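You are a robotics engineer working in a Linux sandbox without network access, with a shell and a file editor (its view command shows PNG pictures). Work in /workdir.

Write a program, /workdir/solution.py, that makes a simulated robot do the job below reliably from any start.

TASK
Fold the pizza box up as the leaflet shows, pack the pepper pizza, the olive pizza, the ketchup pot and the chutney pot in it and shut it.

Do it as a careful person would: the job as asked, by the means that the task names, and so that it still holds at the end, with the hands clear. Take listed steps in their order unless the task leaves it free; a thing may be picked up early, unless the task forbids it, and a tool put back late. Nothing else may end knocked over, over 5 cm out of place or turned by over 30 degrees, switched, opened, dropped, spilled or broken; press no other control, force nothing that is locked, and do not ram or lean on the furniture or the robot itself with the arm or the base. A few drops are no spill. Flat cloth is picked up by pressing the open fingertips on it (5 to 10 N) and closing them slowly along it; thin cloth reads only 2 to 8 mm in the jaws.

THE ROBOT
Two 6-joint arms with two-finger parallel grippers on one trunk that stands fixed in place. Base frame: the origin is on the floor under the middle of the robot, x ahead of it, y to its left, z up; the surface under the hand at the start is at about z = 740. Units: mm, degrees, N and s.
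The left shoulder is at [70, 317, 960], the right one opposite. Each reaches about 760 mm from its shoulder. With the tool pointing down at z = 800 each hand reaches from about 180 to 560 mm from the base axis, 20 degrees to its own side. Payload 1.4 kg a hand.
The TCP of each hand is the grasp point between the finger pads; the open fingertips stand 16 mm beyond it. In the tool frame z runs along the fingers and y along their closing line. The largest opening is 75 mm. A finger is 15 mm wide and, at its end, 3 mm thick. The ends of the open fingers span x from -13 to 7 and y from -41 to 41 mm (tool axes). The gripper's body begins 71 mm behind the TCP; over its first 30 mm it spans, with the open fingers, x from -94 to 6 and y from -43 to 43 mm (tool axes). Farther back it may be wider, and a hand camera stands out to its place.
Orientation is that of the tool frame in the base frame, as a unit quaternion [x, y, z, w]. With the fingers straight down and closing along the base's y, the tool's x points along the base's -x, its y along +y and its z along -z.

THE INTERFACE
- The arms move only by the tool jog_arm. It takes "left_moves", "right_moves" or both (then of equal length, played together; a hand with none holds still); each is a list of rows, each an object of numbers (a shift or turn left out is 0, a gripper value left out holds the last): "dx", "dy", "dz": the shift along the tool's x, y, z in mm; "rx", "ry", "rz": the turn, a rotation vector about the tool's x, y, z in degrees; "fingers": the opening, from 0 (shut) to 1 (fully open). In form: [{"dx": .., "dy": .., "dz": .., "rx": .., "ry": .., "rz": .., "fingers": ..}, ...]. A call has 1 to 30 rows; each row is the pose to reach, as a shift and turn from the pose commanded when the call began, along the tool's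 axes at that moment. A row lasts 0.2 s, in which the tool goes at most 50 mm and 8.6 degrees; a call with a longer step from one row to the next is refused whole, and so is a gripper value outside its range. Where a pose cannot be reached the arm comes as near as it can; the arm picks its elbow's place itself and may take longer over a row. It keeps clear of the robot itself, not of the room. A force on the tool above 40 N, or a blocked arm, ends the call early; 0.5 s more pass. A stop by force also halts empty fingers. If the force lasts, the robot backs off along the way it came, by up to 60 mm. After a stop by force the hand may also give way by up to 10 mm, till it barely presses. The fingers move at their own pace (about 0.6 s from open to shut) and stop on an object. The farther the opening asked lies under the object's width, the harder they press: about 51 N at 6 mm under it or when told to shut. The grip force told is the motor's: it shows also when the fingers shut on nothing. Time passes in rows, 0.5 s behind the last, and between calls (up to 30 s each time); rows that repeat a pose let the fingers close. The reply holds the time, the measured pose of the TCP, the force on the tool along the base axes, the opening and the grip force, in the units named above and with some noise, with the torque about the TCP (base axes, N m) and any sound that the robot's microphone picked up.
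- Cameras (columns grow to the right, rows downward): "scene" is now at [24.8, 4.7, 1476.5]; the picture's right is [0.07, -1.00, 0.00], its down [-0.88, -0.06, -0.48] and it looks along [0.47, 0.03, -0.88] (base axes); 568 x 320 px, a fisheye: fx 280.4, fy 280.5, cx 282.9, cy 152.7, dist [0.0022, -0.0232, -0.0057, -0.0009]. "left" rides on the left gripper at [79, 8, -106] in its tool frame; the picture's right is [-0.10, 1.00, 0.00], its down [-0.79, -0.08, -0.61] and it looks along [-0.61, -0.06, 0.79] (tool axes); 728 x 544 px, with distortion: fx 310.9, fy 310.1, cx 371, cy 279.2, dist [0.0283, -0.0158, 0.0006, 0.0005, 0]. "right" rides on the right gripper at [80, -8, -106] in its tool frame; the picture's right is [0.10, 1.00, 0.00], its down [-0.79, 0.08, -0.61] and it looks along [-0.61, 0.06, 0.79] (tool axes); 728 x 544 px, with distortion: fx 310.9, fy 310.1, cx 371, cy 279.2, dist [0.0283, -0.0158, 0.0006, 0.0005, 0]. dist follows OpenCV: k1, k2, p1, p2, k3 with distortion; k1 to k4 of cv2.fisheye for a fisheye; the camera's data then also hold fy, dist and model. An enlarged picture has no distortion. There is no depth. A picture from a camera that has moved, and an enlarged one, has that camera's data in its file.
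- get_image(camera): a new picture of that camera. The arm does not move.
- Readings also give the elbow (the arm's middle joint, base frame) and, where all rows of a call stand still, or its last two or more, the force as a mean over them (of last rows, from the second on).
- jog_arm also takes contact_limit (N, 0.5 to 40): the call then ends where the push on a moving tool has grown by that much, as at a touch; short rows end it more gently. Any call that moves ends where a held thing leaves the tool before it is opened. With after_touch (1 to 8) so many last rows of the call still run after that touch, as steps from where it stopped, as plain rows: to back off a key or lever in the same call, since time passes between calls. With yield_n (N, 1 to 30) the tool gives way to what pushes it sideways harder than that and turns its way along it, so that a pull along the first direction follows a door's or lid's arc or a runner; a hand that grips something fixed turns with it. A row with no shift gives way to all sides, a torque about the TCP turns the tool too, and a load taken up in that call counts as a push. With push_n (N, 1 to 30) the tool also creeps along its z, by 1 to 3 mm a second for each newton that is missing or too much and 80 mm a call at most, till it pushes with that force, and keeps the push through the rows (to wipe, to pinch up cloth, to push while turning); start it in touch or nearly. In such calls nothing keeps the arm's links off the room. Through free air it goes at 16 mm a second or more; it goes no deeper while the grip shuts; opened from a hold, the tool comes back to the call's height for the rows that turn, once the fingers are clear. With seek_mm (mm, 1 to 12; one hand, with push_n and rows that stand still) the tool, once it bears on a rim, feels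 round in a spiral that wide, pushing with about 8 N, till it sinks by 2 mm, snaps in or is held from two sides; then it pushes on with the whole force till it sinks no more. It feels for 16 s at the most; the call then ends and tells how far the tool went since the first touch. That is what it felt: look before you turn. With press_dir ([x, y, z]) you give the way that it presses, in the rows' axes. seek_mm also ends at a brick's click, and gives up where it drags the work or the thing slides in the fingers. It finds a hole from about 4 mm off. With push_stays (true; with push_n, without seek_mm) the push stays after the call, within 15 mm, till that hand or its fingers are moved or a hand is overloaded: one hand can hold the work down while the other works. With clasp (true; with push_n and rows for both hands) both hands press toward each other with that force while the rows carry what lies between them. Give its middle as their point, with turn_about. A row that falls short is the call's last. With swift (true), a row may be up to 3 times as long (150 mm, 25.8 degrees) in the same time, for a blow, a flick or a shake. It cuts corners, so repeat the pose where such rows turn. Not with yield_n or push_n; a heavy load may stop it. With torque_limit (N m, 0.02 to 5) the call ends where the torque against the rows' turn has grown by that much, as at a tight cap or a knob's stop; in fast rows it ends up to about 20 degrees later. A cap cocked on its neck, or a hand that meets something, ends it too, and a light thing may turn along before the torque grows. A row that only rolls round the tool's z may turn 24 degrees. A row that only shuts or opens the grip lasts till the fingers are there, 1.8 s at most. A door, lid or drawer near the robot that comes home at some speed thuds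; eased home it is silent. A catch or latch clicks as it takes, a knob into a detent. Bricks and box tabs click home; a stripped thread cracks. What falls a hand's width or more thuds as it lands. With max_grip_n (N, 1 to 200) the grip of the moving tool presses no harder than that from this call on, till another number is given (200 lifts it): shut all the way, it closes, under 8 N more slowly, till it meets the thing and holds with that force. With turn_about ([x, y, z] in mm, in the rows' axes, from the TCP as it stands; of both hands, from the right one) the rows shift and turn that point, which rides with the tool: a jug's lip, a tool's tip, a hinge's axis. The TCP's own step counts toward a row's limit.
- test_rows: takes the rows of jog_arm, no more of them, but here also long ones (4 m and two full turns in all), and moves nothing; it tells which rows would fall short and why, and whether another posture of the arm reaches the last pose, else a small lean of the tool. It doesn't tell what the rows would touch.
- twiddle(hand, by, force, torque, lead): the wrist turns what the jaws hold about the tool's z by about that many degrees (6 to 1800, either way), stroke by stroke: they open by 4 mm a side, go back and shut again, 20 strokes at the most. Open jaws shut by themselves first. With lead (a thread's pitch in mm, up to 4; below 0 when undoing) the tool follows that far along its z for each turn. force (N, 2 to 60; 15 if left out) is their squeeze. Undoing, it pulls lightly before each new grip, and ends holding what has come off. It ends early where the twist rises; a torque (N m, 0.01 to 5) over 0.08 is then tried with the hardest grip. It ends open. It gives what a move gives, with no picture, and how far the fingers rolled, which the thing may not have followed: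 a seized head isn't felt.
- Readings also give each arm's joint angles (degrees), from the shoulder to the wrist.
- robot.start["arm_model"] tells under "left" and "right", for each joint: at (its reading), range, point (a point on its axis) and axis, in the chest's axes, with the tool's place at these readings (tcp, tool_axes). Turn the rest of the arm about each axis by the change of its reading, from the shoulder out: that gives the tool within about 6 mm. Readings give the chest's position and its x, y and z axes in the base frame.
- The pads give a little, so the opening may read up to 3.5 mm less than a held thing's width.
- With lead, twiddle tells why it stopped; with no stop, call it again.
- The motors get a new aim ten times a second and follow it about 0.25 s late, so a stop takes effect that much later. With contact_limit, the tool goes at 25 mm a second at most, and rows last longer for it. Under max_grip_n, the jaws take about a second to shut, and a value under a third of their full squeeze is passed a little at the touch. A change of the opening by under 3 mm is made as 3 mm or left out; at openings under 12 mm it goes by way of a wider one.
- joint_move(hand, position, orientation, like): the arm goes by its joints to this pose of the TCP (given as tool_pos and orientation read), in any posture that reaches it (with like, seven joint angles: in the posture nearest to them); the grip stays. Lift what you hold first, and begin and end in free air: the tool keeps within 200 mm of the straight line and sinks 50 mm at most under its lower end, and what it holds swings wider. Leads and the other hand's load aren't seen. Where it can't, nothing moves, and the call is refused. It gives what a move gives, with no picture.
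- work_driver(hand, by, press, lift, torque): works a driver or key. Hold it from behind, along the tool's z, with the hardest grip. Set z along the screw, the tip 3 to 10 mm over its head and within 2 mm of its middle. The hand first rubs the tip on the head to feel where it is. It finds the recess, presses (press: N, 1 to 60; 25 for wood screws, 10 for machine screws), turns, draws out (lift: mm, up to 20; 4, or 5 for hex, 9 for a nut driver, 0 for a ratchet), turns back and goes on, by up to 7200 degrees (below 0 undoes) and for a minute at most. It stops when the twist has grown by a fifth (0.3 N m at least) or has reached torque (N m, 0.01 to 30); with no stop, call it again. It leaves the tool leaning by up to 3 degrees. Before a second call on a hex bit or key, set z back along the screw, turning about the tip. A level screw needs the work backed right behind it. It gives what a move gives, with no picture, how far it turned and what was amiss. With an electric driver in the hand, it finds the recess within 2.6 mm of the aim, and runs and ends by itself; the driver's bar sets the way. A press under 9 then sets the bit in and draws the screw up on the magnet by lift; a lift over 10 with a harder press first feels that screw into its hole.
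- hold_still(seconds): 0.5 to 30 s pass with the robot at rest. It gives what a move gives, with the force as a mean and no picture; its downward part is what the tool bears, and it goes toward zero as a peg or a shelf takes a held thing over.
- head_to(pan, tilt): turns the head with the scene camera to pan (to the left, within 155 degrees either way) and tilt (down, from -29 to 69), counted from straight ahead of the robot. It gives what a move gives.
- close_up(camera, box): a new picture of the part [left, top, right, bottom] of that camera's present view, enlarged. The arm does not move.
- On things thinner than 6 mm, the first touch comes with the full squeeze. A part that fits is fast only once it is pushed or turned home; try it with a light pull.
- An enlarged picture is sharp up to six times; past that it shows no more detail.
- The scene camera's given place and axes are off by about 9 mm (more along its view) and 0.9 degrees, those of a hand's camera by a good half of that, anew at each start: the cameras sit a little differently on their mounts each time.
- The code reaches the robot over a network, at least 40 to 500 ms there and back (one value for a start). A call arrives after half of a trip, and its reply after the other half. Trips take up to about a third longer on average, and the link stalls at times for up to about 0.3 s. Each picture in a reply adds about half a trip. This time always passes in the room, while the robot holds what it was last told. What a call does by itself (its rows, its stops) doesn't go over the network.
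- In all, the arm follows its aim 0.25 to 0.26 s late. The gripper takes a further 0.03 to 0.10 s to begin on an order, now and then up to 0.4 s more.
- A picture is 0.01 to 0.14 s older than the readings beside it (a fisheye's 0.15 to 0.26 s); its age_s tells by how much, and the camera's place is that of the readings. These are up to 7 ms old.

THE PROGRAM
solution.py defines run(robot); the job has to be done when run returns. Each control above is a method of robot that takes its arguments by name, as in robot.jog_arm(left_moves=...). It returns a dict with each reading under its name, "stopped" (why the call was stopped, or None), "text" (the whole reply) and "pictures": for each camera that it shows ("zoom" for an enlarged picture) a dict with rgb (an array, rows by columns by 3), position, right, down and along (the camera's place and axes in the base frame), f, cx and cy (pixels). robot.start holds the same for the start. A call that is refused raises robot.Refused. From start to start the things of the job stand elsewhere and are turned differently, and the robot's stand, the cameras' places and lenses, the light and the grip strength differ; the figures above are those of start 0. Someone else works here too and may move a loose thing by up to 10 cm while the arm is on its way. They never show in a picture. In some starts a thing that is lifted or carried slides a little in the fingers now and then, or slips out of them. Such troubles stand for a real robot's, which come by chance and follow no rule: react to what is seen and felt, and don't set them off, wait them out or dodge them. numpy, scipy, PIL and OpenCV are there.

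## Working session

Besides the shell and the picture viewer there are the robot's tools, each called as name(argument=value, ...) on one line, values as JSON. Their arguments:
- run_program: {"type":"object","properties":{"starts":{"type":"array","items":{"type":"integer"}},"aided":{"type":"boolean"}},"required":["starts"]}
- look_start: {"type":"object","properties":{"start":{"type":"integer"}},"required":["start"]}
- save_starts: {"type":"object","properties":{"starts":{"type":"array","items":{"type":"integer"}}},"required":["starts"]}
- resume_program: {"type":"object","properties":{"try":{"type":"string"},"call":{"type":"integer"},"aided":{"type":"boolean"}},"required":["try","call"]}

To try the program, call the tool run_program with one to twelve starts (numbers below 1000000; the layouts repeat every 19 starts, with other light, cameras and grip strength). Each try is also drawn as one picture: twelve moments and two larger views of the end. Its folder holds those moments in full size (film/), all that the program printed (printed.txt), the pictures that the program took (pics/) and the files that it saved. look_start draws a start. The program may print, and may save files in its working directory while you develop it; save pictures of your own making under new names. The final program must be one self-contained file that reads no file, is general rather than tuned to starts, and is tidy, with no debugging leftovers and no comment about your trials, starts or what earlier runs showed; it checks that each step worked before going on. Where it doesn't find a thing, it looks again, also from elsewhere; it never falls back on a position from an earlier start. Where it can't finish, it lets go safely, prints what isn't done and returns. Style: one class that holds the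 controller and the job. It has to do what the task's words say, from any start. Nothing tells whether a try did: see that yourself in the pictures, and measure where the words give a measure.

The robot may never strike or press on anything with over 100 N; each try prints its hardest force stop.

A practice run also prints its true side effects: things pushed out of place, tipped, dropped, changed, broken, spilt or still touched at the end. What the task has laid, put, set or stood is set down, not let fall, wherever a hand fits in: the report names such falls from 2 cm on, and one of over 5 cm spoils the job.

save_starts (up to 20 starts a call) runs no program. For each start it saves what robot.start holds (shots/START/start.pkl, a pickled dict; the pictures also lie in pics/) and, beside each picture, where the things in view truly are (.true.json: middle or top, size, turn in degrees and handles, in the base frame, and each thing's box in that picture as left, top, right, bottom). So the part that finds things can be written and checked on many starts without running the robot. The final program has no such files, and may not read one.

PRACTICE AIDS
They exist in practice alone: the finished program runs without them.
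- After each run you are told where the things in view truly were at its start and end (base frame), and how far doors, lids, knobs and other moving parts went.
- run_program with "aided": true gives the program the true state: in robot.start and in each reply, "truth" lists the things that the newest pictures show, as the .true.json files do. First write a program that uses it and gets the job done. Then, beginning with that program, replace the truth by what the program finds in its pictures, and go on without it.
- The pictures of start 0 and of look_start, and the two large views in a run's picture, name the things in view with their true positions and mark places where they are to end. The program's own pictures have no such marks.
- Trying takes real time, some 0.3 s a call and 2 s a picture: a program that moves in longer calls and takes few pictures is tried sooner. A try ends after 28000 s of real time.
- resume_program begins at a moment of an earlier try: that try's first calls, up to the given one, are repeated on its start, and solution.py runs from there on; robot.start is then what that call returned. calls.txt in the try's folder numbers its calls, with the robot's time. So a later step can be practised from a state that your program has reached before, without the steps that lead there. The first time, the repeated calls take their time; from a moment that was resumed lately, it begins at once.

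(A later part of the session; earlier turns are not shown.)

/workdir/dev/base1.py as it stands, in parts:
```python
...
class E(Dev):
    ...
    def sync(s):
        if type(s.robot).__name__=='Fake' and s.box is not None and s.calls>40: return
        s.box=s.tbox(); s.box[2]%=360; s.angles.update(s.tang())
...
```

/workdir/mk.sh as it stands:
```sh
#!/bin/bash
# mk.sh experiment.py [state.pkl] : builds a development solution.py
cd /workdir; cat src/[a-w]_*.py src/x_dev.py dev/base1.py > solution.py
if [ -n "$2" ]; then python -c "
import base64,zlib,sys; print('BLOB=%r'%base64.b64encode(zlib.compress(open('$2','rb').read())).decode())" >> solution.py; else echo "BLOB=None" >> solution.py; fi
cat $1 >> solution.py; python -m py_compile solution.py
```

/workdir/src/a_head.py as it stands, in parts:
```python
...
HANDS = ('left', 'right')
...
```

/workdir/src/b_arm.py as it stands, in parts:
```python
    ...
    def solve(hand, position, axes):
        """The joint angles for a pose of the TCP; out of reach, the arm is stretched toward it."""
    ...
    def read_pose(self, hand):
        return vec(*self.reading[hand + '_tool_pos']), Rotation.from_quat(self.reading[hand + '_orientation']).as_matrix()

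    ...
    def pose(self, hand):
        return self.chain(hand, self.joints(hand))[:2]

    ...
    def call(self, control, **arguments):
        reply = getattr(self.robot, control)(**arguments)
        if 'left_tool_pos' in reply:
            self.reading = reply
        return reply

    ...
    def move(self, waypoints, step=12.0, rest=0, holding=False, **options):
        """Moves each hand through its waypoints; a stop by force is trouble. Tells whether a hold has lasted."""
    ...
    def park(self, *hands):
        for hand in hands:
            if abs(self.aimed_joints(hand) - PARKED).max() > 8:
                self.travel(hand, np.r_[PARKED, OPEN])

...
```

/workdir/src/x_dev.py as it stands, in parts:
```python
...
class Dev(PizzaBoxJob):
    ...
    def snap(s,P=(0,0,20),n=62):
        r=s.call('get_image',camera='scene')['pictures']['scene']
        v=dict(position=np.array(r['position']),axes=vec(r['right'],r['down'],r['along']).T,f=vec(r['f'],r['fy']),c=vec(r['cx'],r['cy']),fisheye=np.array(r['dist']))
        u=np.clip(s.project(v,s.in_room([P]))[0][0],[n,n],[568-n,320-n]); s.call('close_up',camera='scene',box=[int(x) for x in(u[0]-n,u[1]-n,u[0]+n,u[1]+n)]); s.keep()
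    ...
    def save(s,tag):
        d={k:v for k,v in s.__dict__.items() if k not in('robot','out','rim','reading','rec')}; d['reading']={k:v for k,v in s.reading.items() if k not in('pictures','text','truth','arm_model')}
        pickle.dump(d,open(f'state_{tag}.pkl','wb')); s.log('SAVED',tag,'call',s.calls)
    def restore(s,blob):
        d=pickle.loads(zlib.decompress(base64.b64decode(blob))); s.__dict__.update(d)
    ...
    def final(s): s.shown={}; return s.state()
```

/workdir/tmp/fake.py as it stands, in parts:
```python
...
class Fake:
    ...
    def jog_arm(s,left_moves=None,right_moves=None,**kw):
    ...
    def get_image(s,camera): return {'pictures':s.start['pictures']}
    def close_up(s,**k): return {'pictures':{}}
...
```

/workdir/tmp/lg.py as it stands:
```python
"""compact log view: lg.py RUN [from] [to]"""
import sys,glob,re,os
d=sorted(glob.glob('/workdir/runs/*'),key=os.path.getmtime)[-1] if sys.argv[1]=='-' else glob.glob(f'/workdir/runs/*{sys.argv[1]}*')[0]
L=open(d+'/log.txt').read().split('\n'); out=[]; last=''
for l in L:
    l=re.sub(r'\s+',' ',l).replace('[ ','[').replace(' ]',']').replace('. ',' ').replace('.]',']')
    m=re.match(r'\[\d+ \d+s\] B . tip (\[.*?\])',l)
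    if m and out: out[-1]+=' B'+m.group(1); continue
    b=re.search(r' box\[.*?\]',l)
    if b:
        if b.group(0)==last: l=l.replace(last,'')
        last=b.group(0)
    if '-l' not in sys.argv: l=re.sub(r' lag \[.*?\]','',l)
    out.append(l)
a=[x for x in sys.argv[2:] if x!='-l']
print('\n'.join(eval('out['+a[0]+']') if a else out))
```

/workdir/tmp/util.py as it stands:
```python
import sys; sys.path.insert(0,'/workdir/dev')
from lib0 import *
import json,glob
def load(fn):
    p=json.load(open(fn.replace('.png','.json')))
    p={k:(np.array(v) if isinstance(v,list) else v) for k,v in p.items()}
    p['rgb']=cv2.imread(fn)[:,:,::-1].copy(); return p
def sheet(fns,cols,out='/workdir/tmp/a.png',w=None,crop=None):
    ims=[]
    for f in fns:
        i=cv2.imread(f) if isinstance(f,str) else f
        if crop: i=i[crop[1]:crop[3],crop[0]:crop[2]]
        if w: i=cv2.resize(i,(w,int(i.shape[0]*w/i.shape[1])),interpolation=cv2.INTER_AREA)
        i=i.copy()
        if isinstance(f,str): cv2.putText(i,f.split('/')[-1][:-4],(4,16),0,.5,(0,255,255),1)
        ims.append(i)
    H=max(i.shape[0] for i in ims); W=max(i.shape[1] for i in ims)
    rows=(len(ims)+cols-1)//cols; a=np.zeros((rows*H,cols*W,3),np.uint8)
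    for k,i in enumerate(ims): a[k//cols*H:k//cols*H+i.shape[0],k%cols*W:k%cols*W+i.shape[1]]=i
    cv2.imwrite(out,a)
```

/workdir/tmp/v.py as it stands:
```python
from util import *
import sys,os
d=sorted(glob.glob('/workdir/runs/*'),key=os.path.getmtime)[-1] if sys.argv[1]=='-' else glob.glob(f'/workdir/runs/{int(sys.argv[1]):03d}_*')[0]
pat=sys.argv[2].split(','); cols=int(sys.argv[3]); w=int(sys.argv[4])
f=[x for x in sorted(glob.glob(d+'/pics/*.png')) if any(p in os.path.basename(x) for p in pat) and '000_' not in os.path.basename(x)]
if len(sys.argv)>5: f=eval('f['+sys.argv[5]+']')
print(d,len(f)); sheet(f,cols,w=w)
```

```bash
cd /workdir && python tmp/lg.py - | sed -E 's/^\[([0-9]+) [0-9]+s\]/\1/; s/ tip / /' | cut -c1-170
```

```text
30 plan 0.0 right lean 0 [-101.6 60 1.5]
39 squeeze d19 h0 t-2 w69 r [-84.8 59.4 0.3] F [0.7 3.2 24.6] w 68.0 g 8.5 box[341 -10 137] B[-152.7 58.9 -2.7]
40 to 12 t7 w68 r [-84 59.5 1] F [-3.1 -2.4 22.3] w 67.2 g 11.8 LS=13 B[-150.8 58.9 8.6]
41 to 26 t17 w66 r [-82.4 59.6 1] F [-2.7 2.1 22.8] w 65.9 g 9.3 LS=26 B[-145.7 58.9 19.1]
42 to 41 t28 w64 r [-82 60.1 0.6] F [-3.4 -0.8 24.1] w 63.2 g 7.7 LS=42 B[-138.3 59.4 29.3]
43 to 58 t38 w61 r [-85.4 59.7 1.4] F [-3.2 -2 20.8] w 57.0 g 5.6 LS=53 box[340 -9 137] B[-130.2 59.4 36.6]
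45 rest r [-83.7 56.5 9.5] F [0.3 -4.9 -3.6] w 75.1 g 0.0 LS=24 box[338 -7 137]
52 squeeze d23 h20 t-2 w69 r [-78 63.6 0.5] F [1.2 1.9 25.7] w 69.1 g 15.8 box[339 -7 137] B[-147.1 63.1 -2.4]
53 to 39 t7 w67 r [-77.4 66.1 -0] F [-0.8 -2.8 27.1] w 66.4 g 8.1 LS=40 B[-143.3 65.6 8.4]
54 to 55 t18 w63 r [-79.7 64.2 0.6] F [-0.5 0.9 28.7] w 59.1 g 2.1 LS=56 B[-135.9 63.8 18.8]
55 to 73 t30 w57 r [-80.6 64.9 0.4] F [-2.9 -0.3 26.8] w 53.5 g 0.1 LS=72 B[-126.8 64.3 27.3]
56 to 93 t38 w47 r [-82.3 64.3 1.2] F [-0.9 0.2 25.9] w 45.1 g 0.3 LS=89 B[-117 63.9 30]
57 to 115 t38 w30 r [-83.7 64 1.3] F [-3.7 2.8 24.4] w 28.6 g 0.0 LS=110 B[-105.7 63.8 19.6]
58 to 139 t46 w16 r [-83.9 63.7 1.5] F [-4.3 5.4 22.6] w 13.2 g 0.0 LS=133 B[-92.9 63.7 11.2]
59 dwell r [-83.9 63.8 1.5] F [-2 -1.8 21.9] w 13.2 g 0.1
61 rest r [-79.2 64.4 8.9] F [-1.4 0.9 -2.7] w 75.1 g 0.1 LS=79 box[338 -6 137]
69 squeeze d44 h23 t22 w69 r [-57 58.4 1.3] F [-0.1 -2.3 22.2] w 64.3 g 0.0 LS=84 B[-117 58.6 24.3]
70 to 99 t30 w56 r [-55.7 58.8 0.8] F [-0.8 2.7 29.3] w 56.2 g 0.1 LS=98 B[-105 58.5 27.7]
71 to 122 t36 w39 r [-56.9 58.6 0.7] F [-0.8 2.6 29.3] w 37.5 g 0.2 LS=123 B[-87.7 58.5 21.9]
72 to 147 t43 w25 r [-61.8 57.9 1.4] F [-1.1 6 25] w 23.8 g 5.5 LBE=-10 LS=140 LFE=-10 B[-78.9 57.9 18]
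73 STOPPED stopped in row 3 (right hand): the held thing left the tool; the commanded pose is now the measured one
73 to 156 t46 w19 r [-70 56.7 8.7] F [-2.1 4 4] w 17.0 g 1.6 box[338 -5 137] B[-81.1 56.7 21.6]
74 dwell r [-71 57 9.7] F [-1.9 1.4 3.2] w 17.0 g 1.9 LBE=-7 LS=138 LFE=-7
76 rest r [-57.5 57.1 6.7] F [1.2 -5.4 -3.9] w 74.5 g 0.1 LBE=-4 LS=82 LFE=-4 box[335 -3 137]
84 squeeze d45 h22 t24 w69 r [-55.7 61.9 1.6] F [-0.5 -1.4 21.6] w 62.9 g 0.1 LS=89 box[336 -3 137] B[-113.5 62.3 26.3]
85 to 103 t31 w55 r [-54.3 61.8 1.2] F [-1.7 2.6 26] w 53.2 g 0.1 LS=105 B[-100.1 61.7 28.2]
86 to 126 t36 w38 r [-54.6 61.7 1.3] F [-2.2 1.2 24.3] w 37.0 g 0.0 LS=126 B[-84.7 61.9 22.8]
87 STOPPED stopped in row 4 (right hand): the held thing left the tool; the commanded pose is now the measured one
87 to 151 t44 w23 r [-64.8 60.6 8.9] F [-3.2 2.9 3.6] w 20.8 g 1.3 LBE=-11 LS=139 LFE=-11 box[335 -3 137] B[-78.8 60.8 24.2]
88 dwell r [-65.2 61 9.6] F [-1.5 1.6 4] w 21.1 g 1.9 LBE=-8 LFE=-8
90 rest r [-54.2 59.5 13] F [2.1 -3.9 -4] w 74.8 g 0.0 LBE=-5 LS=83 LFE=-5 box[332 1 137]
97 squeeze d46 h21 t24 w69 r [-53.7 60.3 2.2] F [-0.5 -2.9 17.9] w 63.7 g 0.1 LS=91 box[333 1 137] B[-112.4 60.6 26.9]
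98 to 104 t32 w55 r [-52.2 60.3 1.3] F [-2.8 4 26.7] w 55.6 g 0.0 LS=104 B[-100.3 60.2 29.3]
99 to 127 t41 w38 r [-52.8 59.8 1.8] F [-2.5 5.6 23.3] w 36.2 g 0.0 LS=130 B[-80.6 59.8 25]
100 to 153 t44 w23 r [-57.7 59.3 3] F [-6.5 6.2 17.9] w 22.4 g 7.3 LBE=-18 LS=145 LFE=-18 B[-73.4 59.5 18.9]
101 to 156 t45 w20 r [-58.5 59.1 3.5] F [-6.8 6.4 18.7] w 20.5 g 7.6 LBE=-22 LFE=-22 B[-72.7 59.4 18.3]
102 dwell r [-58.2 58.9 3.5] F [-2.9 -1 14.2] w 18.6 g 6.4 LBE=-36 LS=150 LFE=-36 box[333 2 137]
104 rest r [-54.5 57.5 12.2] F [0.5 -1.3 -4.5] w 75.1 g 0.1 LBE=-17 LS=89 LFE=-17 box[331 4 137]
107 SAVED left_side call 107
107 plan 0.11 right lean 0 [101.6 -30 1.5]
115 squeeze d19 h0 t-2 w69 r [79.2 -25.2 1.8] F [1.4 3 26.5] w 71.0 g 16.6 B[150.1 -25.4 -2.5]
116 to 12 t7 w71 r [78.9 -23.5 1] F [2.3 -1.9 26] w 70.5 g 12.7 RS=11 B[149 -23.7 7.6]
117 to 26 t17 w69 r [77.5 -23.1 1] F [0.3 1.5 28.1] w 69.1 g 15.2 RS=26 B[144.3 -23.4 18.8]
118 to 41 t28 w67 r [80.4 -23 0.4] F [0.9 2.4 29] w 63.2 g 8.6 RS=40 B[137 -23.7 28.6]
119 to 58 t38 w64 r [86.3 -23.4 0.8] F [0.2 -3.1 26.8] w 55.6 g 5.3 RS=51 box[332 3 137] B[129.8 -24.1 35.4]
121 rest r [83.9 -23.4 7.8] F [0.8 -1.4 -1.4] w 75.1 g 0.0 RS=22 box[332 1 137]
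128 squeeze d23 h19 t-2 w69 r [79.9 -30.3 2.3] F [1.1 -3.6 23.5] w 67.0 g 15.9 box[332 2 137] B[146.8 -30.9 -1]
129 to 37 t7 w65 r [79.5 -30.2 2] F [1 -1.8 26.6] w 64.3 g 11.5 RS=38 B[143.3 -30.8 9.9]
130 to 53 t18 w62 r [79.3 -29.4 1.2] F [0.9 -0.5 27] w 59.1 g 9.5 RS=54 B[135.7 -29.9 18.6]
131 to 71 t30 w57 r [79.9 -28.8 0.6] F [2 -0.4 28.8] w 53.2 g 0.1 RS=71 B[126.5 -29.4 26.2]
132 to 91 t38 w48 r [84.1 -29.3 0.9] F [-1.6 -2.1 27.1] w 44.6 g 0.0 RS=89 B[118.8 -29.8 28.9]
133 to 113 t38 w32 r [85 -31.1 1.5] F [-0.4 1.4 28.9] w 30.5 g 0.1 RS=106 B[108.5 -31.2 20.9]
134 to 137 t45 w16 r [87.3 -32 2.2] F [-2.2 -1.1 27.6] w 14.6 g 0.0 RS=131 B[97.2 -32.1 13]
135 dwell r [87.5 -32.1 2.3] F [-2.1 -0.7 25.7] w 14.6 g 0.0
137 rest r [83.9 -31.2 8.5] F [-0.9 -7 -2.5] w 74.8 g 0.1 RS=77
145 squeeze d43 h23 t21 w69 r [58.7 -29.6 2.4] F [0.8 4.4 23.1] w 63.2 g 0.1 box[333 -1 136] B[118 -29.6 24.3]
146 to 98 t29 w57 r [57.4 -28.9 1.4] F [2.1 0.6 28.7] w 56.2 g 0.1 RS=91 B[107 -29 27.7]
147 to 120 t35 w40 r [59.5 -29.2 1.3] F [0.4 1 29.7] w 36.7 g 0.1 RS=118 B[89.8 -29 22]
148 to 145 t43 w25 r [62.1 -30.1 1.9] F [-1.3 0 27.5] w 23.8 g 2.1 RFE=-5 RBE=-5 RS=137 B[79.3 -30 18.3]
149 to 154 t45 w20 r [67 -31.3 2.3] F [-1 -2 23.8] w 18.6 g 3.2 RFE=-10 RBE=-10 RS=140 B[79.6 -31.2 16]
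150 dwell r [67.1 -31.3 2.3] F [0.2 0.1 24.2] w 18.6 g 2.5
152 rest r [61.8 -30 12] F [0.3 -1.4 -4.1] w 74.8 g 0.0 RFE=-1 RBE=-1 RS=83 box[334 -1 136]
158 squeeze d46 h22 t24 w69 r [54.2 -33 2.5] F [-0 5.5 22.1] w 63.5 g 0.1 RS=90 B[112.9 -33.5 26.6]
159 to 104 t32 w55 r [52.5 -31.2 0.7] F [1.7 -0.2 28.9] w 53.7 g 0.0 RS=105 B[99.2 -32.2 27.1]
160 to 127 t41 w37 r [55.8 -33.2 1.4] F [-2.6 3.7 30.2] w 33.8 g 0.1 RS=133 B[81.7 -33.6 23.1]
161 to 152 t44 w23 r [62.4 -34.4 2.6] F [0.1 3.7 24.6] w 22.1 g 4.1 RFE=-15 RBE=-15 RS=142 B[77.8 -34.6 18.4]
162 STOPPED stopped in row 3 (right hand): the held thing left the tool; the commanded pose is now the measured one
162 to 156 t45 w20 r [69.9 -35.3 8.2] F [-1.7 -4 2] w 17.8 g 1.2 RFE=-12 RBE=-12 RS=139 B[81.6 -35.3 21.6]
163 dwell r [71.4 -35 9.6] F [0.4 -2 3.4] w 17.8 g 1.7 RFE=-8 RBE=-8
165 rest r [51.8 -34.1 8.1] F [-0.9 -10.5 -2.3] w 74.8 g 0.1 RFE=-6 RBE=-6 RS=84 box[341 -11 135]
172 squeeze d47 h21 t25 w69 r [57.2 -27.6 2.5] F [-0.6 0.1 22.4] w 63.2 g 0.1 RS=87 box[341 -12 135] B[114.8 -27.4 28.5]
173 to 105 t32 w55 r [54.3 -28.4 1.3] F [0.6 2.6 26.7] w 53.5 g 0.0 RS=103 B[99.9 -28.4 29.2]
174 to 128 t41 w37 r [55.3 -28.7 2.1] F [1.1 0.8 24.1] w 33.5 g 0.1 RS=130 B[80.8 -28.5 23.9]
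175 to 154 t44 w22 r [60.4 -29.9 3.2] F [2.5 2.2 19.8] w 21.1 g 6.7 RFE=-18 RBE=-18 RS=143 B[75 -29.5 18.4]
176 STOPPED stopped in row 2 (right hand): the held thing left the tool; the commanded pose is now the measured one
176 to 156 t45 w21 r [66.4 -29.6 9.9] F [-0.8 -4 2.9] w 18.4 g 1.2 RFE=-12 RBE=-12 RS=139 B[78.5 -29.3 23.8]
177 dwell r [67.1 -29.3 11] F [0.5 -2.2 2] w 18.4 g 1.9 RFE=-9 RBE=-9
179 rest r [57.2 -30 13.2] F [1.2 1.5 -1.3] w 74.8 g 0.0 RFE=-6 RBE=-7 RS=84 box[343 -13 135]
182 SAVED right_side call 182
182 placements 87 (np.float64(2.3200000000000003), array([343., -13., 135])) cpu 0.7
182 plan 2.32 right {'flip': -1, 'lean': -24, 'most': 80, 'askew': 0} x [0.3 0.9 -0.4] z [-0.1 -0.4 -0.9] hold [55 0 3] [-0.2 -0.2 -0.9] cpu 0.7
190 hold l [56.2 0.6 2] F [0.4 3 23.3] w 0.0 g 44.2 box[344 -13 135]
196 grip r [-113.4 -133.9 29.3] F [3.6 13.6 0.9] w 2.4 g 25.1
197 ear 13 r [-93.8 -134.9 29.8] F [2.5 7.1 2.3] w 2.4 g 24.8 LFE=10
198 ear 46 r [-74.7 -125.1 30.4] F [1.8 6.6 2.8] w 2.4 g 24.5 LFE=44
199 ear 80 r [-64 -105.1 30.4] F [0.7 5.7 0.1] w 2.4 g 25.3 LFE=78
203 rest r [-68 -120.4 80.8] F [-1.6 -1 -3.3] w 30.5 g 0.0 LFE=45
206 placements 91 (np.float64(2.022379737351272), array([344., -73., 120])) cpu 1.0
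216 slid l [104.2 -54.7 31] F [5.7 1 3.4] w 2.4 g 24.3 box[344 -70 120]
218 slid to [344 -73 120] [344 -70 120]
218 plan 0.33 right {'flip': 1, 'lean': 0, 'most': 145, 'askew': 24} x [0.9 -0.4 0.1] z [0.1 0 -1] hold [55 60 3] [0 0 -1] cpu 1.3
223 hold l [55.1 59.7 2.6] F [2.9 1.6 26.3] w 0.0 g 23.6
228 grip r [-66.9 -111.1 26.9] F [-2.2 -11.4 -0.4] w 2.4 g 24.4 LFE=67 box[344 -71 120]
229 ear 92 r [-64.4 -97.9 27.3] F [1 6.5 0.2] w 2.4 g 24.9 LFE=89
230 ear 119 r [-68.4 -80.5 27.1] F [-0.2 5 -0.1] w 2.4 g 24.8 LFE=116
231 ear 145 r [-77.4 -70.9 27.2] F [0.6 3.7 0.8] w 2.7 g 26.4 LS=87 LFE=136
235 rest r [-62 -97.3 80.7] F [-0.5 -1.1 -3.2] w 30.5 g 0.0 LFE=81
238 SAVED left_front_ear call 238
238 plan 0.47 left {'flip': -1, 'lean': -24, 'most': 145, 'askew': 0} x [-0.1 0.9 -0.4] z [-0 -0.4 -0.9] hold [-55 60 3] [0 0 -1] cpu 0.2
248 hold r [-53.3 64 -0.1] F [-0.2 -0.4 22.4] w 0.0 g 22.4
254 grip l [109.7 -135.7 30.1] F [0.1 -0 2.9] w 2.4 g 25.0
255 ear 40 l [77.3 -126.9 33.7] F [0.5 0.5 0.1] w 2.4 g 24.8 RFE=37
256 ear 92 l [59.4 -92.1 36.2] F [0.2 0.5 -0.6] w 2.4 g 24.9 RFE=90
257 ear 145 l [76.3 -56.4 34.3] F [6.5 3.5 -0.8] w 2.4 g 25.5 RFE=143
261 rest l [57.8 -92.5 88.2] F [-1.1 -0.1 -4.6] w 30.5 g 0.0 RFE=85
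264 SAVED right_front_ear call 264
264 plan 0.11 left lean -15 [19.5 -149 1.5]
271 squeeze d18 h-0 t-3 w69 l [22.2 -131.2 -3.3] F [-0.2 -0.2 26.7] w 69.4 g 7.2 box[345 -70 120] B[22 -200.6 -6.1]
272 to 12 t7 w69 l [22 -129.8 -2.4] F [-2.5 -2 25.3] w 67.2 g 11.9 WT=6 IW=6 B[21.5 -196.7 4.4]
273 to 26 t17 w68 l [22.4 -129.3 -2.7] F [0.9 0.3 26.4] w 64.0 g 9.9 WT=12 IW=12 B[21.7 -191 14.5]
274 to 41 t28 w65 l [21.7 -130.4 -2.4] F [1.3 -0.2 25.3] w 59.9 g 7.1 WT=23 IW=15 B[20.6 -183.7 24.9]
275 STOPPED stopped in row 3 (left hand): the held thing left the tool; the commanded pose is now the measured one
275 to 58 t38 w62 l [16.1 -138.9 4.9] F [1.1 -0.2 5.7] w 57.0 g 0.0 WT=10 IW=3 B[16.1 -183.2 40.9]
277 rest l [16.6 -134.5 6.3] F [-6.6 -3.1 -0.6] w 74.8 g 0.1 box[341 -72 120]
285 squeeze d20 h11 t-2 w69 l [26.2 -132.8 -1.1] F [0.8 0.8 22.3] w 65.3 g 10.5 box[342 -73 120] B[26.6 -198.1 -2.3]
286 to 26 t7 w64 l [28.4 -132 -1.5] F [-2.1 -1.4 21.8] w 62.1 g 8.8 WT=18 IW=9 B[28.6 -193.3 8.1]
287 to 41 t18 w62 l [27.7 -134 -0.2] F [-4.9 -4.2 16.4] w 55.9 g 7.0 WT=25 IW=13 B[27.8 -186.8 18.1]
288 to 58 t30 w58 l [29.2 -129.6 -0.1] F [-4.8 -6.8 15.3] w 53.2 g 3.3 WT=32 IW=17 box[337 -73 120] B[29 -175.9 26.1]
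289 to 70 t38 w56 l [31 -125.6 -0.5] F [-2.8 -6 17.5] w 50.8 g 3.9 WT=36 box[330 -74 120] B[30.9 -166.4 29.8]
291 rest l [18.2 -127.9 18.7] F [-1.9 -0.7 -3.9] w 74.8 g 0.1 WT=13 IW=4 box[329 -75 120]
299 squeeze d21 h14 t-2 w69 l [20.7 -127.9 -1.2] F [-0.9 -0.6 22.6] w 68.9 g 12.4 box[329 -74 120] B[20.4 -196.7 -3.3]
300 to 31 t7 w67 l [22.3 -126.7 -1.6] F [-2.6 -1.7 24] w 65.6 g 9.1 WT=21 IW=9 B[22 -191.8 6.8]
301 to 47 t18 w64 l [22 -128 -0.7] F [0.2 -0.9 22.5] w 59.7 g 7.0 WT=30 IW=15 B[21.6 -184.8 17.8]
302 to 64 t30 w60 l [20.1 -127.7 -0] F [-4.3 -6.2 18.8] w 55.4 g 5.5 WT=39 IW=18 B[19.5 -175.9 27.3]
303 to 76 t38 w56 l [21.2 -125.7 0.1] F [-2.8 -7.3 18.4] w 52.9 g 5.5 WT=45 IW=21 box[326 -75 120] B[20.9 -168.2 31.6]
305 rest l [15.9 -126.8 15] F [-1.1 -0.4 -4.7] w 74.5 g 0.0 WT=18 IW=6 box[323 -76 121]
312 squeeze d24 h20 t-2 w69 l [20.9 -125.8 -0.4] F [2.1 1 22.4] w 68.3 g 9.3 box[323 -75 121] B[21 -194 -2.7]
313 to 39 t7 w66 l [23.7 -126 -1.2] F [1.2 -0.5 23.3] w 62.9 g 9.3 WT=27 IW=12 B[23.7 -188.3 7.1]
314 to 55 t18 w62 l [23 -125.1 -0.5] F [-3.5 -3.1 21.6] w 58.3 g 3.3 WT=38 IW=16 B[22.8 -180.7 17.3]
315 to 74 t30 w57 l [22 -123.6 -0.1] F [-1.3 -4.7 19.6] w 54.8 g 1.7 WT=48 IW=20 B[21.9 -171.5 26.5]
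316 STOPPED stopped in row 4 (left hand): the held thing left the tool; the commanded pose is now the measured one
316 to 94 t38 w47 l [19.6 -128.5 6.3] F [-4.5 -0.2 5.1] w 45.4 g 5.2 box[311 -81 121] B[20.6 -164 34.7]
318 rest l [17.1 -124.6 12.7] F [-2.8 -0.3 -3.7] w 74.8 g 0.1 WT=23 IW=7 box[310 -81 121]
325 squeeze d26 h25 t-2 w69 l [26.1 -121.8 -1.3] F [-2.9 -0.7 22] w 64.3 g 4.9 WT=29 IW=10 B[26.4 -186.1 -3.8]
326 to 46 t7 w63 l [27 -118.9 -1.3] F [-2.8 -1.8 26.2] w 61.0 g 0.0 WT=40 IW=14 B[26.8 -179.5 5.6]
327 to 63 t18 w60 l [26.7 -116.5 -0.8] F [-3.9 -1.8 26] w 57.8 g 0.0 WT=49 IW=18 B[26.4 -172.1 15.2]
328 to 82 t29 w53 l [26.2 -114.9 -1.5] F [-3.9 -1.3 26.6] w 50.2 g 0.1 WT=64 IW=21 B[25.8 -159.7 21]
329 to 103 t38 w42 l [26.3 -114.6 -2.3] F [0.1 1.8 24.3] w 41.9 g 0.1 WT=81 B[26 -148.5 22.3]
330 to 126 t38 w23 l [26 -117.4 -0.5] F [-2.3 -0.3 24.3] w 20.0 g 0.1 WT=106 B[26 -133.4 11.5]
331 to 143 t46 w16 l [25.6 -117.7 -0.5] F [-4.2 0.2 22.3] w 14.0 g 0.2 WT=123 IW=16 B[25.8 -127.6 9.4]
332 dwell l [25.8 -117.9 -0.3] F [-3.2 -1.1 21.6] w 13.8 g 0.0
334 rest l [22.4 -120 10.5] F [-4.2 0.9 -4.8] w 75.1 g 0.0 WT=72 IW=9 box[309 -80 121] tilt1
341 squeeze d46 h22 t24 w69 l [23.1 -98 1.7] F [-1 -2 20.3] w 64.0 g 0.1 WT=76 B[22.6 -157.3 25.7]
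342 to 103 t31 w56 l [23.7 -95 -0.1] F [-1.5 -2.1 24.4] w 56.2 g 0.0 WT=88 IW=12 box[309 -79 121] B[22.6 -144.2 27]
343 to 126 t36 w38 l [23.3 -95.3 0.3] F [0.9 0 24.1] w 36.5 g 0.1 WT=109 IW=15 B[22.6 -125.6 20.7]
344 to 151 t44 w23 l [23.4 -96.5 0.6] F [-2.1 -0.8 21.4] w 22.1 g 0.0 RFE=87 WT=133 LFE=87 B[23.3 -112.7 15.5]
345 to 160 t47 w17 l [22.5 -97 0.8] F [-1.5 -0.4 20] w 14.9 g 0.2 RFE=94 WT=144 LFE=94 IW=17 B[22.5 -107.4 11.4]
346 dwell l [22.3 -97.2 0.9] F [-2.4 -0.9 18.3] w 14.9 g 0.1
348 rest l [17.7 -99.1 13.2] F [-3.6 0.4 -4.5] w 74.8 g 0.3 RFE=85 WT=86 LFE=81 IW=9 box[308 -81 121] tilt1
351 SAVED inner_wall call 351
351 placements 151 (np.float64(1.7580007854864559), array([308., -81., 121])) cpu 1.1
351 plan 1.76 left {'flip': -1, 'lean': -30, 'x': 20} x [0.9 0 -0.5] z [-0.5 0 -0.9] hold [-55 45 3] [-0.2 -0.2 -0.9] cpu 1.1
359 hold r [-56.7 56.4 -1.1] F [-0.3 -2.7 21] w 0.0 g 0.1
365 grip l [18.1 -147.7 39.7] F [6.9 2.8 2.4] w 2.4 g 34.0 WT=81 IW=5
366 lifted l [20.4 -115 74.7] F [-9.9 -5.6 -6] w 2.4 g 33.8 FW=43 WT=62 box[306 -80 122]
367 rest l [15.9 -134.7 99.4] F [-0.2 -0.6 -3.4] w 40.2 g 0.0 FW=19 WT=69
369 SAVED lifted call 369
374 wall l [18.9 -92.9 42.2] F [-7.5 -7.8 -3.6] w 75.1 g 0.1 LS=84 RFE=98 FW=87 WT=73 LFE=99 IW=7 box[304 -80 122]
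375 tilted l [20.8 -99.6 39.7] F [5.1 0 0.7] w 75.1 g 0.1 RFE=89 FW=81 LFE=89
378 down 36 l [21.1 -96.6 45] F [1 -1.4 0.9] w 46.2 g 1.2 LS=86 RFE=94 FW=87 LFE=92 box[304 -80 123] B[21 -61.3 74.9]
379 down 20 l [19 -92.9 39.1] F [-4 -8.6 0.1] w 46.2 g 0.5 RFE=98 RS=86 FW=91 LFE=97 B[20 -55.2 65.8]
380 down 0 l [24.6 -93.7 27.8] F [0.4 -1.9 -0.5] w 43.5 g 1.0 LS=90 RFE=91 RS=90 FW=88 WT=97 LFE=90 IW=15 B[25 -53.7 45]
381 down -20 l [24.8 -92.1 26.9] F [-3 -5.6 5] w 40.2 g 1.9 IW=24 B[25.2 -53.5 38.1]
382 down -35 l [24.3 -91.2 24.7] F [0.1 -2.7 6.3] w 35.4 g 2.9 IW=35 box[303 -80 123] B[24.5 -56.7 32.3]
383 down -50 l [23.4 -90.4 21.5] F [-1.4 -5.3 6.5] w 31.1 g 3.3 IW=46 B[23.6 -59.8 26.9]
384 STOPPED stopped in row 2 (left hand): the held thing left the tool; the commanded pose is now the measured one
385 down -65 l [22.3 -90.1 20.3] F [-1.6 -5.2 2.5] w 22.4 g 4.5 IW=61 B[22.4 -67.8 22.5]
386 down -78 l [22.2 -89.8 21.1] F [-3.9 -6.6 3.7] w 21.3 g 27.4 B[22.1 -68.5 22.3]
387 down -86 l [22.2 -89.9 21.3] F [0.1 -7.2 6.1] w 21.6 g 29.6 IW=63 B[21.9 -68.3 21.7]
388 pinch l [22.5 -90.9 21] F [-1.4 -5.3 9] w 21.6 g 28.6
391 rest l [10.9 -111.2 83.2] F [-0.4 0.9 -4.6] w 40.0 g 0.1 RFE=85 RS=87 FW=51 WT=80 LFE=87 IW=33 box[304 -80 122]
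394 SAVED front call 394
```

```bash
cd /workdir && cat > solution.py <<'E'
def run(robot):
    for c in('left','right'): r=robot.get_image(camera=c)
    r=robot.close_up(camera='left',box=[230,100,500,370])
    for t in r['truth']:
        if any(k in t['name'] for k in('inner','wall top','front wall','front ear')): print({k:v for k,v in t.items() if k not in('box','handles')})
E
```

```text
(no output)
```

resume_program(try="027_start8", call=388, aided=true)

```text
start 8: the program ran to its end; ended at 750 s after 3 calls; force stops 0; side effects: box is still touched; box front is still touched; box inner is still touched; picture: runs/028_start8/film.png
truly, at the start (base frame, mm): pizza box middle [340.0, -9.0, 741.0], turned 137.0 degrees; pepper pizza middle [720.0, -13.0, 755.0], turned 178.0 degrees; pizza box inside top [338.0, -10.0, 743.0], turned 137.0 degrees; olive pizza middle [719.0, 73.0, 755.0], turned -178.0 degrees; ketchup pot middle [757.0, 181.0, 760.0], turned -180.0 degrees; chutney pot middle [681.0, 181.0, 760.0], turned -180.0 degrees; pizza box back wall middle [256.0, -98.0, 741.0], turned to -0.0 degrees (shut 90.0, open 0.0); pizza box left back ear middle [349.0, -184.0, 741.0], turned to 0.0 degrees (shut 90.0, open 0.0); pizza box left side middle [432.0, -96.0, 741.0], turned to 0.0 degrees (shut 90.0, open 0.0); pizza box lid middle [177.0, -183.0, 741.0], turned to 0.0 degrees (shut 90.0, open 0.0); pizza box left lid wing middle [259.0, -265.0, 741.0], turned to 0.0 degrees (shut 90.0, open 0.0); pizza box right front ear middle [331.0, 167.0, 741.0], turned to -0.0 degrees (shut 90.0, open 0.0); pizza box right back ear middle [164.0, -11.0, 741.0], turned to 0.0 degrees (shut 90.0, open 0.0); pizza box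 right side middle [247.0, 77.0, 741.0], turned to 0.0 degrees (shut 90.0, open 0.0); pizza box right lid wing middle [89.0, -106.0, 741.0], turned to 0.0 degrees (shut 90.0, open 0.0); box leaflet middle [530.0, -304.0, 873.0], turned -144.0 degrees
truly, at the end (base frame, mm): pizza box middle [303.0, -80.0, 741.0], turned 123.0 degrees; pepper pizza middle [720.0, -13.0, 755.0], turned 178.0 degrees; pizza box inside top [302.0, -81.0, 743.0], turned 123.0 degrees; olive pizza middle [719.0, 73.0, 755.0], turned -178.0 degrees; ketchup pot middle [757.0, 181.0, 760.0], turned -180.0 degrees; chutney pot middle [681.0, 181.0, 760.0], turned -180.0 degrees; pizza box inner wall middle [372.0, -36.0, 768.0], turned to 64.3 degrees (shut 90.0, open 0.0); pizza box front wall middle [385.0, -28.0, 767.0], turned to 88.9 degrees (shut 90.0, open 0.0); pizza box wall top middle [382.0, -29.0, 791.0], turned to 95.4 degrees (shut 90.0, open 0.0); pizza box right front ear middle [343.0, 31.0, 767.0], turned to 89.6 degrees (shut 90.0, open 0.0); pizza box left side middle [358.0, -166.0, 767.0], turned to 90.1 degrees (shut 90.0, open 0.0); pizza box back wall middle [201.0, -146.0, 741.0], turned to 0.0 degrees (shut 90.0, open 0.0); pizza box left back ear middle [261.0, -237.0, 766.0], turned to -16.6 degrees (shut 90.0, open 0.0); pizza box right side middle [248.0, 5.0, 767.0], turned to 89.9 degrees (shut 90.0, open 0.0); pizza box lid middle [103.0, -209.0, 742.0], turned to -0.0 degrees (shut 90.0, open 0.0); pizza box left lid wing middle [163.0, -309.0, 742.0], turned to 0.0 degrees (shut 90.0, open 0.0)
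truly, parts that move: pizza box back wall turns from 90 (shut) to 0 (open) degrees: -0 at the start, -0.2 to 0.9 on the way, 0 at the end; pizza box left back ear turns from 90 (shut) to 0 (open) degrees: 0 at the start, -36.1 to 0 on the way, -16.6 at the end; pizza box left side turns from 90 (shut) to 0 (open) degrees: 0 at the start, 0 to 150 on the way, 90.1 at the end; pizza box lid turns from 90 (shut) to 0 (open) degrees: 0 at the start, -0.1 to 0.1 on the way, -0 at the end; pizza box left lid wing turns from 90 (shut) to 0 (open) degrees: 0 at the start, 0 to 0 on the way, 0 at the end; pizza box right front ear turns from 90 (shut) to 0 (open) degrees: -0 at the start, -17.6 to 144.1 on the way, 89.6 at the end; pizza box right back ear turns from 90 (shut) to 0 (open) degrees: 0 at the start, -17.6 to 0 on the way, -6.5 at the end; pizza box right side turns from 90 (shut) to 0 (open) degrees: 0 at the start, 0 to 142.9 on the way, 89.9 at the end
{'name': 'pizza box inner wall', 'centre': [372.0, -36.0, 768.0], 'moves': 'turns', 'axis': [0.54, -0.84, 0.0], 'pivot': [380.0, -31.0, 791.0], 'now': 64.3, 'shut_open': [90.0, 0.0]}
{'name': 'pizza box front wall', 'centre': [385.0, -28.0, 767.0], 'moves': 'turns', 'axis': [0.54, -0.84, 0.0], 'pivot': [385.0, -28.0, 741.0], 'now': 88.9, 'shut_open': [90.0, 0.0]}
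{'name': 'pizza box wall top', 'centre': [382.0, -29.0, 791.0], 'moves': 'turns', 'axis': [0.54, -0.84, 0.0], 'pivot': [385.0, -27.0, 791.0], 'now': 95.5, 'shut_open': [90.0, 0.0]}
{'name': 'pizza box right front ear', 'centre': [343.0, 31.0, 767.0], 'moves': 'turns', 'axis': [0.0, 0.0, -1.0], 'pivot': [327.0, 56.0, 767.0], 'now': 89.6, 'shut_open': [90.0, 0.0]}
{'name': 'pizza box left front ear', 'centre': [421.0, -90.0, 766.0], 'moves': 'turns', 'axis': [0.0, 0.0, 1.0], 'pivot': [437.0, -115.0, 767.0], 'now': 89.6, 'shut_open': [90.0, 0.0]}
```

```bash
cd /workdir && python tmp/v.py - left,right,zoom 3 600
```

```text
/workdir/runs/028_start8 3
```

View /workdir/tmp/a.png

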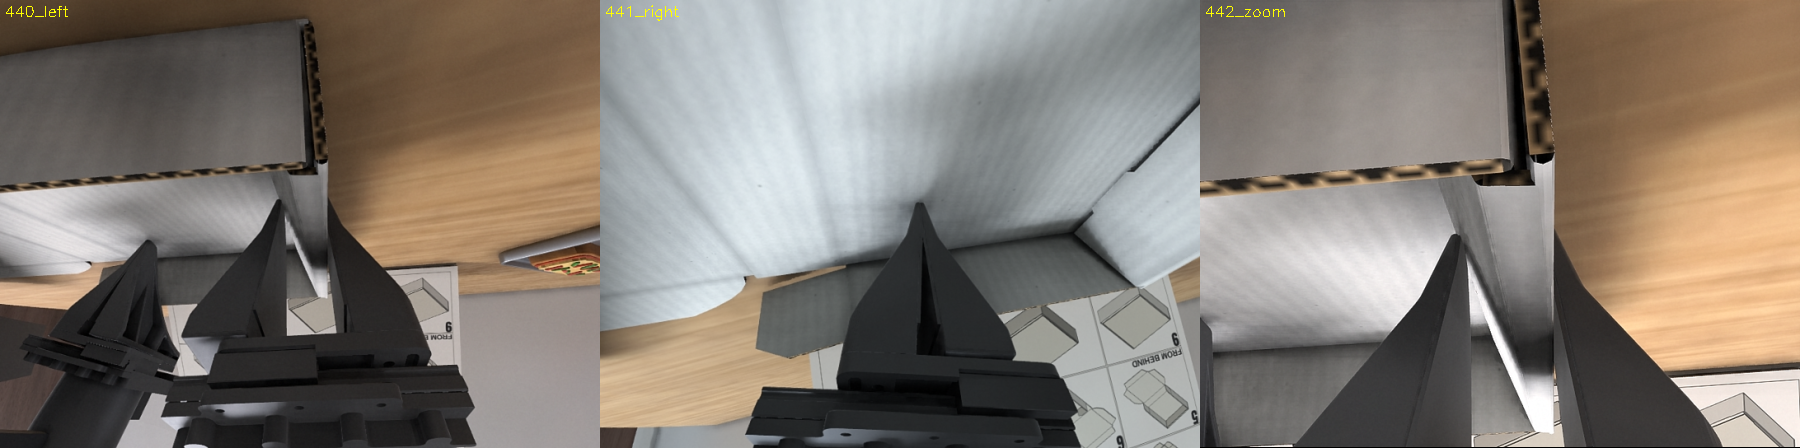

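```bash
cd /workdir && cat > solution.py <<'E'
def run(robot):
    def show(tag,r):
        T={t['name'][10:]:t.get('now') for t in r['truth']}
        print(tag,r['left_tool_pos'],r['left_contact_force'],r['left_grip_width'],r['left_gripper_force'],[T.get(k) for k in('front wall','wall top','inner wall')],r['stopped'],[l for l in r['text'].split('\n') if 'sound' in l or 'click' in l])
    robot.get_image(camera='left')
    show('40',robot.jog_arm(left_moves=[dict(fingers=0)]*5,max_grip_n=40))
    r=robot.jog_arm(left_moves=[dict(fingers=0)]*5,max_grip_n=200); show('max',r)
    if r['left_grip_width']>14:
        show('open',robot.jog_arm(left_moves=[dict(fingers=.4)]*3+[dict(fingers=.4,dz=5),dict(fingers=.4,dz=11)]))
        r=robot.jog_arm(left_moves=[dict(fingers=0)]*8); show('low',r)
    if r['left_grip_width']>14:
        for dz in(-3,-3,-3,-3): show('up',robot.jog_arm(left_moves=[dict(fingers=0,dz=dz)]*2))
    show('rel',robot.jog_arm(left_moves=[dict(fingers=.6)]*5+[dict(fingers=.6,dz=-25),dict(fingers=.6,dz=-50)]))
    robot.get_image(camera='left')
E
```

```text
(no output)
```

resume_program(try="027_start8", call=388, aided=true)

```text
start 8: the program ran to its end; ended at 760 s after 7 calls; force stops 0; side effects: box is still touched; picture: runs/029_start8/film.png
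truly, at the start (base frame, mm): pizza box middle [340.0, -9.0, 741.0], turned 137.0 degrees; pepper pizza middle [720.0, -13.0, 755.0], turned 178.0 degrees; pizza box inside top [338.0, -10.0, 743.0], turned 137.0 degrees; olive pizza middle [719.0, 73.0, 755.0], turned -178.0 degrees; ketchup pot middle [757.0, 181.0, 760.0], turned -180.0 degrees; chutney pot middle [681.0, 181.0, 760.0], turned -180.0 degrees; pizza box back wall middle [256.0, -98.0, 741.0], turned to -0.0 degrees (shut 90.0, open 0.0); pizza box left back ear middle [349.0, -184.0, 741.0], turned to 0.0 degrees (shut 90.0, open 0.0); pizza box left side middle [432.0, -96.0, 741.0], turned to 0.0 degrees (shut 90.0, open 0.0); pizza box lid middle [177.0, -183.0, 741.0], turned to 0.0 degrees (shut 90.0, open 0.0); pizza box left lid wing middle [259.0, -265.0, 741.0], turned to 0.0 degrees (shut 90.0, open 0.0); pizza box right front ear middle [331.0, 167.0, 741.0], turned to -0.0 degrees (shut 90.0, open 0.0); pizza box right back ear middle [164.0, -11.0, 741.0], turned to 0.0 degrees (shut 90.0, open 0.0); pizza box right side middle [247.0, 77.0, 741.0], turned to 0.0 degrees (shut 90.0, open 0.0); pizza box right lid wing middle [89.0, -106.0, 741.0], turned to 0.0 degrees (shut 90.0, open 0.0); box leaflet middle [530.0, -304.0, 873.0], turned -144.0 degrees
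truly, at the end (base frame, mm): pizza box middle [303.0, -80.0, 741.0], turned 123.0 degrees; pepper pizza middle [720.0, -13.0, 755.0], turned 178.0 degrees; pizza box inside top [302.0, -81.0, 743.0], turned 123.0 degrees; olive pizza middle [719.0, 73.0, 755.0], turned -178.0 degrees; ketchup pot middle [757.0, 181.0, 760.0], turned -180.0 degrees; chutney pot middle [681.0, 181.0, 760.0], turned -180.0 degrees; pizza box wall top middle [381.0, -30.0, 793.0], turned to 69.8 degrees (shut 90.0, open 0.0); pizza box right front ear middle [342.0, 32.0, 767.0], turned to 89.6 degrees (shut 90.0, open 0.0); pizza box inner wall middle [378.0, -32.0, 769.0], turned to 108.5 degrees (shut 90.0, open 0.0); pizza box front wall middle [384.0, -28.0, 767.0], turned to 89.7 degrees (shut 90.0, open 0.0); pizza box left side middle [358.0, -166.0, 767.0], turned to 90.0 degrees (shut 90.0, open 0.0); pizza box back wall middle [201.0, -146.0, 742.0], turned to 0.0 degrees (shut 90.0, open 0.0); pizza box left back ear middle [261.0, -237.0, 766.0], turned to -16.6 degrees (shut 90.0, open 0.0); pizza box right side middle [248.0, 6.0, 767.0], turned to 88.3 degrees (shut 90.0, open 0.0); pizza box lid middle [103.0, -209.0, 742.0], turned to -0.0 degrees (shut 90.0, open 0.0); pizza box left lid wing middle [163.0, -309.0, 742.0], turned to 0.0 degrees (shut 90.0, open 0.0)
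truly, parts that move: pizza box back wall turns from 90 (shut) to 0 (open) degrees: -0 at the start, -0 to -0 on the way, 0 at the end; pizza box left back ear turns from 90 (shut) to 0 (open) degrees: 0 at the start, -16.6 to 0 on the way, -16.6 at the end; pizza box left side turns from 90 (shut) to 0 (open) degrees: 0 at the start, 0 to 90.1 on the way, 90 at the end; pizza box lid turns from 90 (shut) to 0 (open) degrees: 0 at the start, 0 to 0 on the way, -0 at the end; pizza box left lid wing turns from 90 (shut) to 0 (open) degrees: 0 at the start, 0 to 0 on the way, 0 at the end; pizza box right front ear turns from 90 (shut) to 0 (open) degrees: -0 at the start, -0 to 89.9 on the way, 89.6 at the end; pizza box right back ear turns from 90 (shut) to 0 (open) degrees: 0 at the start, 0 to 0 on the way, 0 at the end; pizza box right side turns from 90 (shut) to 0 (open) degrees: 0 at the start, 0 to 90 on the way, 88.3 at the end
40 [353.4, -19.2, 781.6] [-4.6, 10.1, 8.2] 21.3 32.6 [89.4, 93.1, 67.0] None []
max [353.5, -19.1, 781.6] [3.8, 4.1, 10.5] 19.7 48.6 [90.3, 86.2, 75.8] None []
open [356.6, -26.3, 772.5] [-5.1, 4.3, 4.1] 29.7 2.0 [88.7, 96.9, 59.6] None []
low [361.9, -23.7, 772.2] [4.5, -0.5, 5.1] 8.6 42.7 [90.4, 70.1, 110.1] None []
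rel [350.7, -7.2, 814.5] [3.4, -4.2, -2.1] 44.6 0.2 [89.7, 69.8, 108.5] None []
```

```bash
cd /workdir && cat runs/029_start8/calls.txt | tail -3; cat > dev/g6.py <<'E'
def run(robot):
    s=E(robot); s.restore(BLOB); s.reading=robot.start; s.call('get_image',camera='scene'); s.sync()
    print(robot.start['text'][-700:])
    for h in HANDS: s.aim[h]=s.read_pose(h); s.trim[h]=np.zeros(6); s.opening[h]=s.reading[h+'_grip_width']; s.adrift[h]=True
    for h in HANDS:
        p,R=s.pose(h); s.move({h:[np.r_[s.solve(h,p+70*Z,R),s.opening[h]]]},30)
    s.park('left','right'); s.call('get_image',camera='scene')
    r=s.call('get_image',camera='scene')['pictures']['scene']
    for P in((55,-90,3),(-55,-90,3),(0,-90,20)): s.snap(P,26 if P[0] else 50)
    s.save('locked'); print(s.final())
E
./mk.sh dev/g6.py runs/027_start8/state_lifted.pkl
```

```text
393 757.0 s jog_arm
394 759.3 s jog_arm
395 759.4 s get_image
```

resume_program(try="029_start8", call=394, aided=true)

```text
start 8: the program ran to its end; ended at 774 s after 15 calls; force stops 0; side effects: none; picture: runs/030_start8/film.png
truly, at the start (base frame, mm): pizza box middle [340.0, -9.0, 741.0], turned 137.0 degrees; pepper pizza middle [720.0, -13.0, 755.0], turned 178.0 degrees; pizza box inside top [338.0, -10.0, 743.0], turned 137.0 degrees; olive pizza middle [719.0, 73.0, 755.0], turned -178.0 degrees; ketchup pot middle [757.0, 181.0, 760.0], turned -180.0 degrees; chutney pot middle [681.0, 181.0, 760.0], turned -180.0 degrees; pizza box back wall middle [256.0, -98.0, 741.0], turned to -0.0 degrees (shut 90.0, open 0.0); pizza box left back ear middle [349.0, -184.0, 741.0], turned to 0.0 degrees (shut 90.0, open 0.0); pizza box left side middle [432.0, -96.0, 741.0], turned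 to 0.0 degrees (shut 90.0, open 0.0); pizza box lid middle [177.0, -183.0, 741.0], turned to 0.0 degrees (shut 90.0, open 0.0); pizza box left lid wing middle [259.0, -265.0, 741.0], turned to 0.0 degrees (shut 90.0, open 0.0); pizza box right front ear middle [331.0, 167.0, 741.0], turned to -0.0 degrees (shut 90.0, open 0.0); pizza box right back ear middle [164.0, -11.0, 741.0], turned to 0.0 degrees (shut 90.0, open 0.0); pizza box right side middle [247.0, 77.0, 741.0], turned to 0.0 degrees (shut 90.0, open 0.0); pizza box right lid wing middle [89.0, -106.0, 741.0], turned to 0.0 degrees (shut 90.0, open 0.0); box leaflet middle [530.0, -304.0, 873.0], turned -144.0 degrees
truly, at the end (base frame, mm): pizza box middle [303.0, -80.0, 741.0], turned 123.0 degrees; pepper pizza middle [720.0, -13.0, 755.0], turned 178.0 degrees; pizza box inside top [302.0, -81.0, 743.0], turned 123.0 degrees; olive pizza middle [719.0, 73.0, 755.0], turned -178.0 degrees; ketchup pot middle [757.0, 181.0, 760.0], turned -180.0 degrees; chutney pot middle [681.0, 181.0, 760.0], turned -180.0 degrees; pizza box left lid wing middle [163.0, -309.0, 742.0], turned to 0.0 degrees (shut 90.0, open 0.0); pizza box left back ear middle [261.0, -237.0, 766.0], turned to -16.6 degrees (shut 90.0, open 0.0); pizza box lid middle [103.0, -209.0, 742.0], turned to -0.0 degrees (shut 90.0, open 0.0)
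truly, parts that move: pizza box back wall turns from 90 (shut) to 0 (open) degrees: -0 at the start, -0 to -0 on the way, 0 at the end; pizza box left back ear turns from 90 (shut) to 0 (open) degrees: 0 at the start, -16.6 to 0 on the way, -16.6 at the end; pizza box left side turns from 90 (shut) to 0 (open) degrees: 0 at the start, 0 to 90.1 on the way, 90 at the end; pizza box lid turns from 90 (shut) to 0 (open) degrees: 0 at the start, 0 to 0 on the way, -0 at the end; pizza box left lid wing turns from 90 (shut) to 0 (open) degrees: 0 at the start, 0 to 0 on the way, 0 at the end; pizza box right front ear turns from 90 (shut) to 0 (open) degrees: -0 at the start, -0 to 89.9 on the way, 89.6 at the end; pizza box right back ear turns from 90 (shut) to 0 (open) degrees: 0 at the start, 0 to 0 on the way, 0 at the end; pizza box right side turns from 90 (shut) to 0 (open) degrees: 0 at the start, 0 to 90 on the way, 88.3 at the end
.3]
left_wrist_torque: [-0.04, -0.12, 0.09]
left_grip_width: 44.6
left_gripper_force: 0.1
left_joint angles: [44.5, 24.9, 0.0, 118.9, 2.2, 82.3, -9.7]
left_elbow: [153.0, 208.0, 1199.9]
right_tool_pos: [283.6, -156.2, 755.2]
right_orientation: [0.505, 0.851, 0.034, 0.138]
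right_contact_force: [-2.3, -2.5, 15.4]
right_wrist_torque: [0.08, -0.05, -0.03]
right_grip_width: 0.0
right_gripper_force: 0.1
right_joint angles: [31.0, 15.4, 0.0, 148.1, 5.3, 102.1, 91.2]
right_elbow: [137.0, -253.1, 1214.0]
left joints allow a turn about the tool's z of: [110.0, -130.0]
chest position: [-0.5, 0.0, 959.9]
chest axes: [[1.0, 0.0, 0.0002], [0.0, 1.0, 0.0], [-0.0002, 0.0, 1.0]]
head pan, tilt: [-10.0, 62.0]
LBE=-17 LS=90 RFE=90 RBE=-6 RS=88 FW=90 WT=70 LFE=81 IW=108 box[303. -80. 123.]
```

```bash
cd /workdir && python tmp/v.py - zoom 3 560; tail -1 runs/030*/log.txt
```

```text
/workdir/runs/030_start8 3
[384 772s] SAVED locked call 384
```

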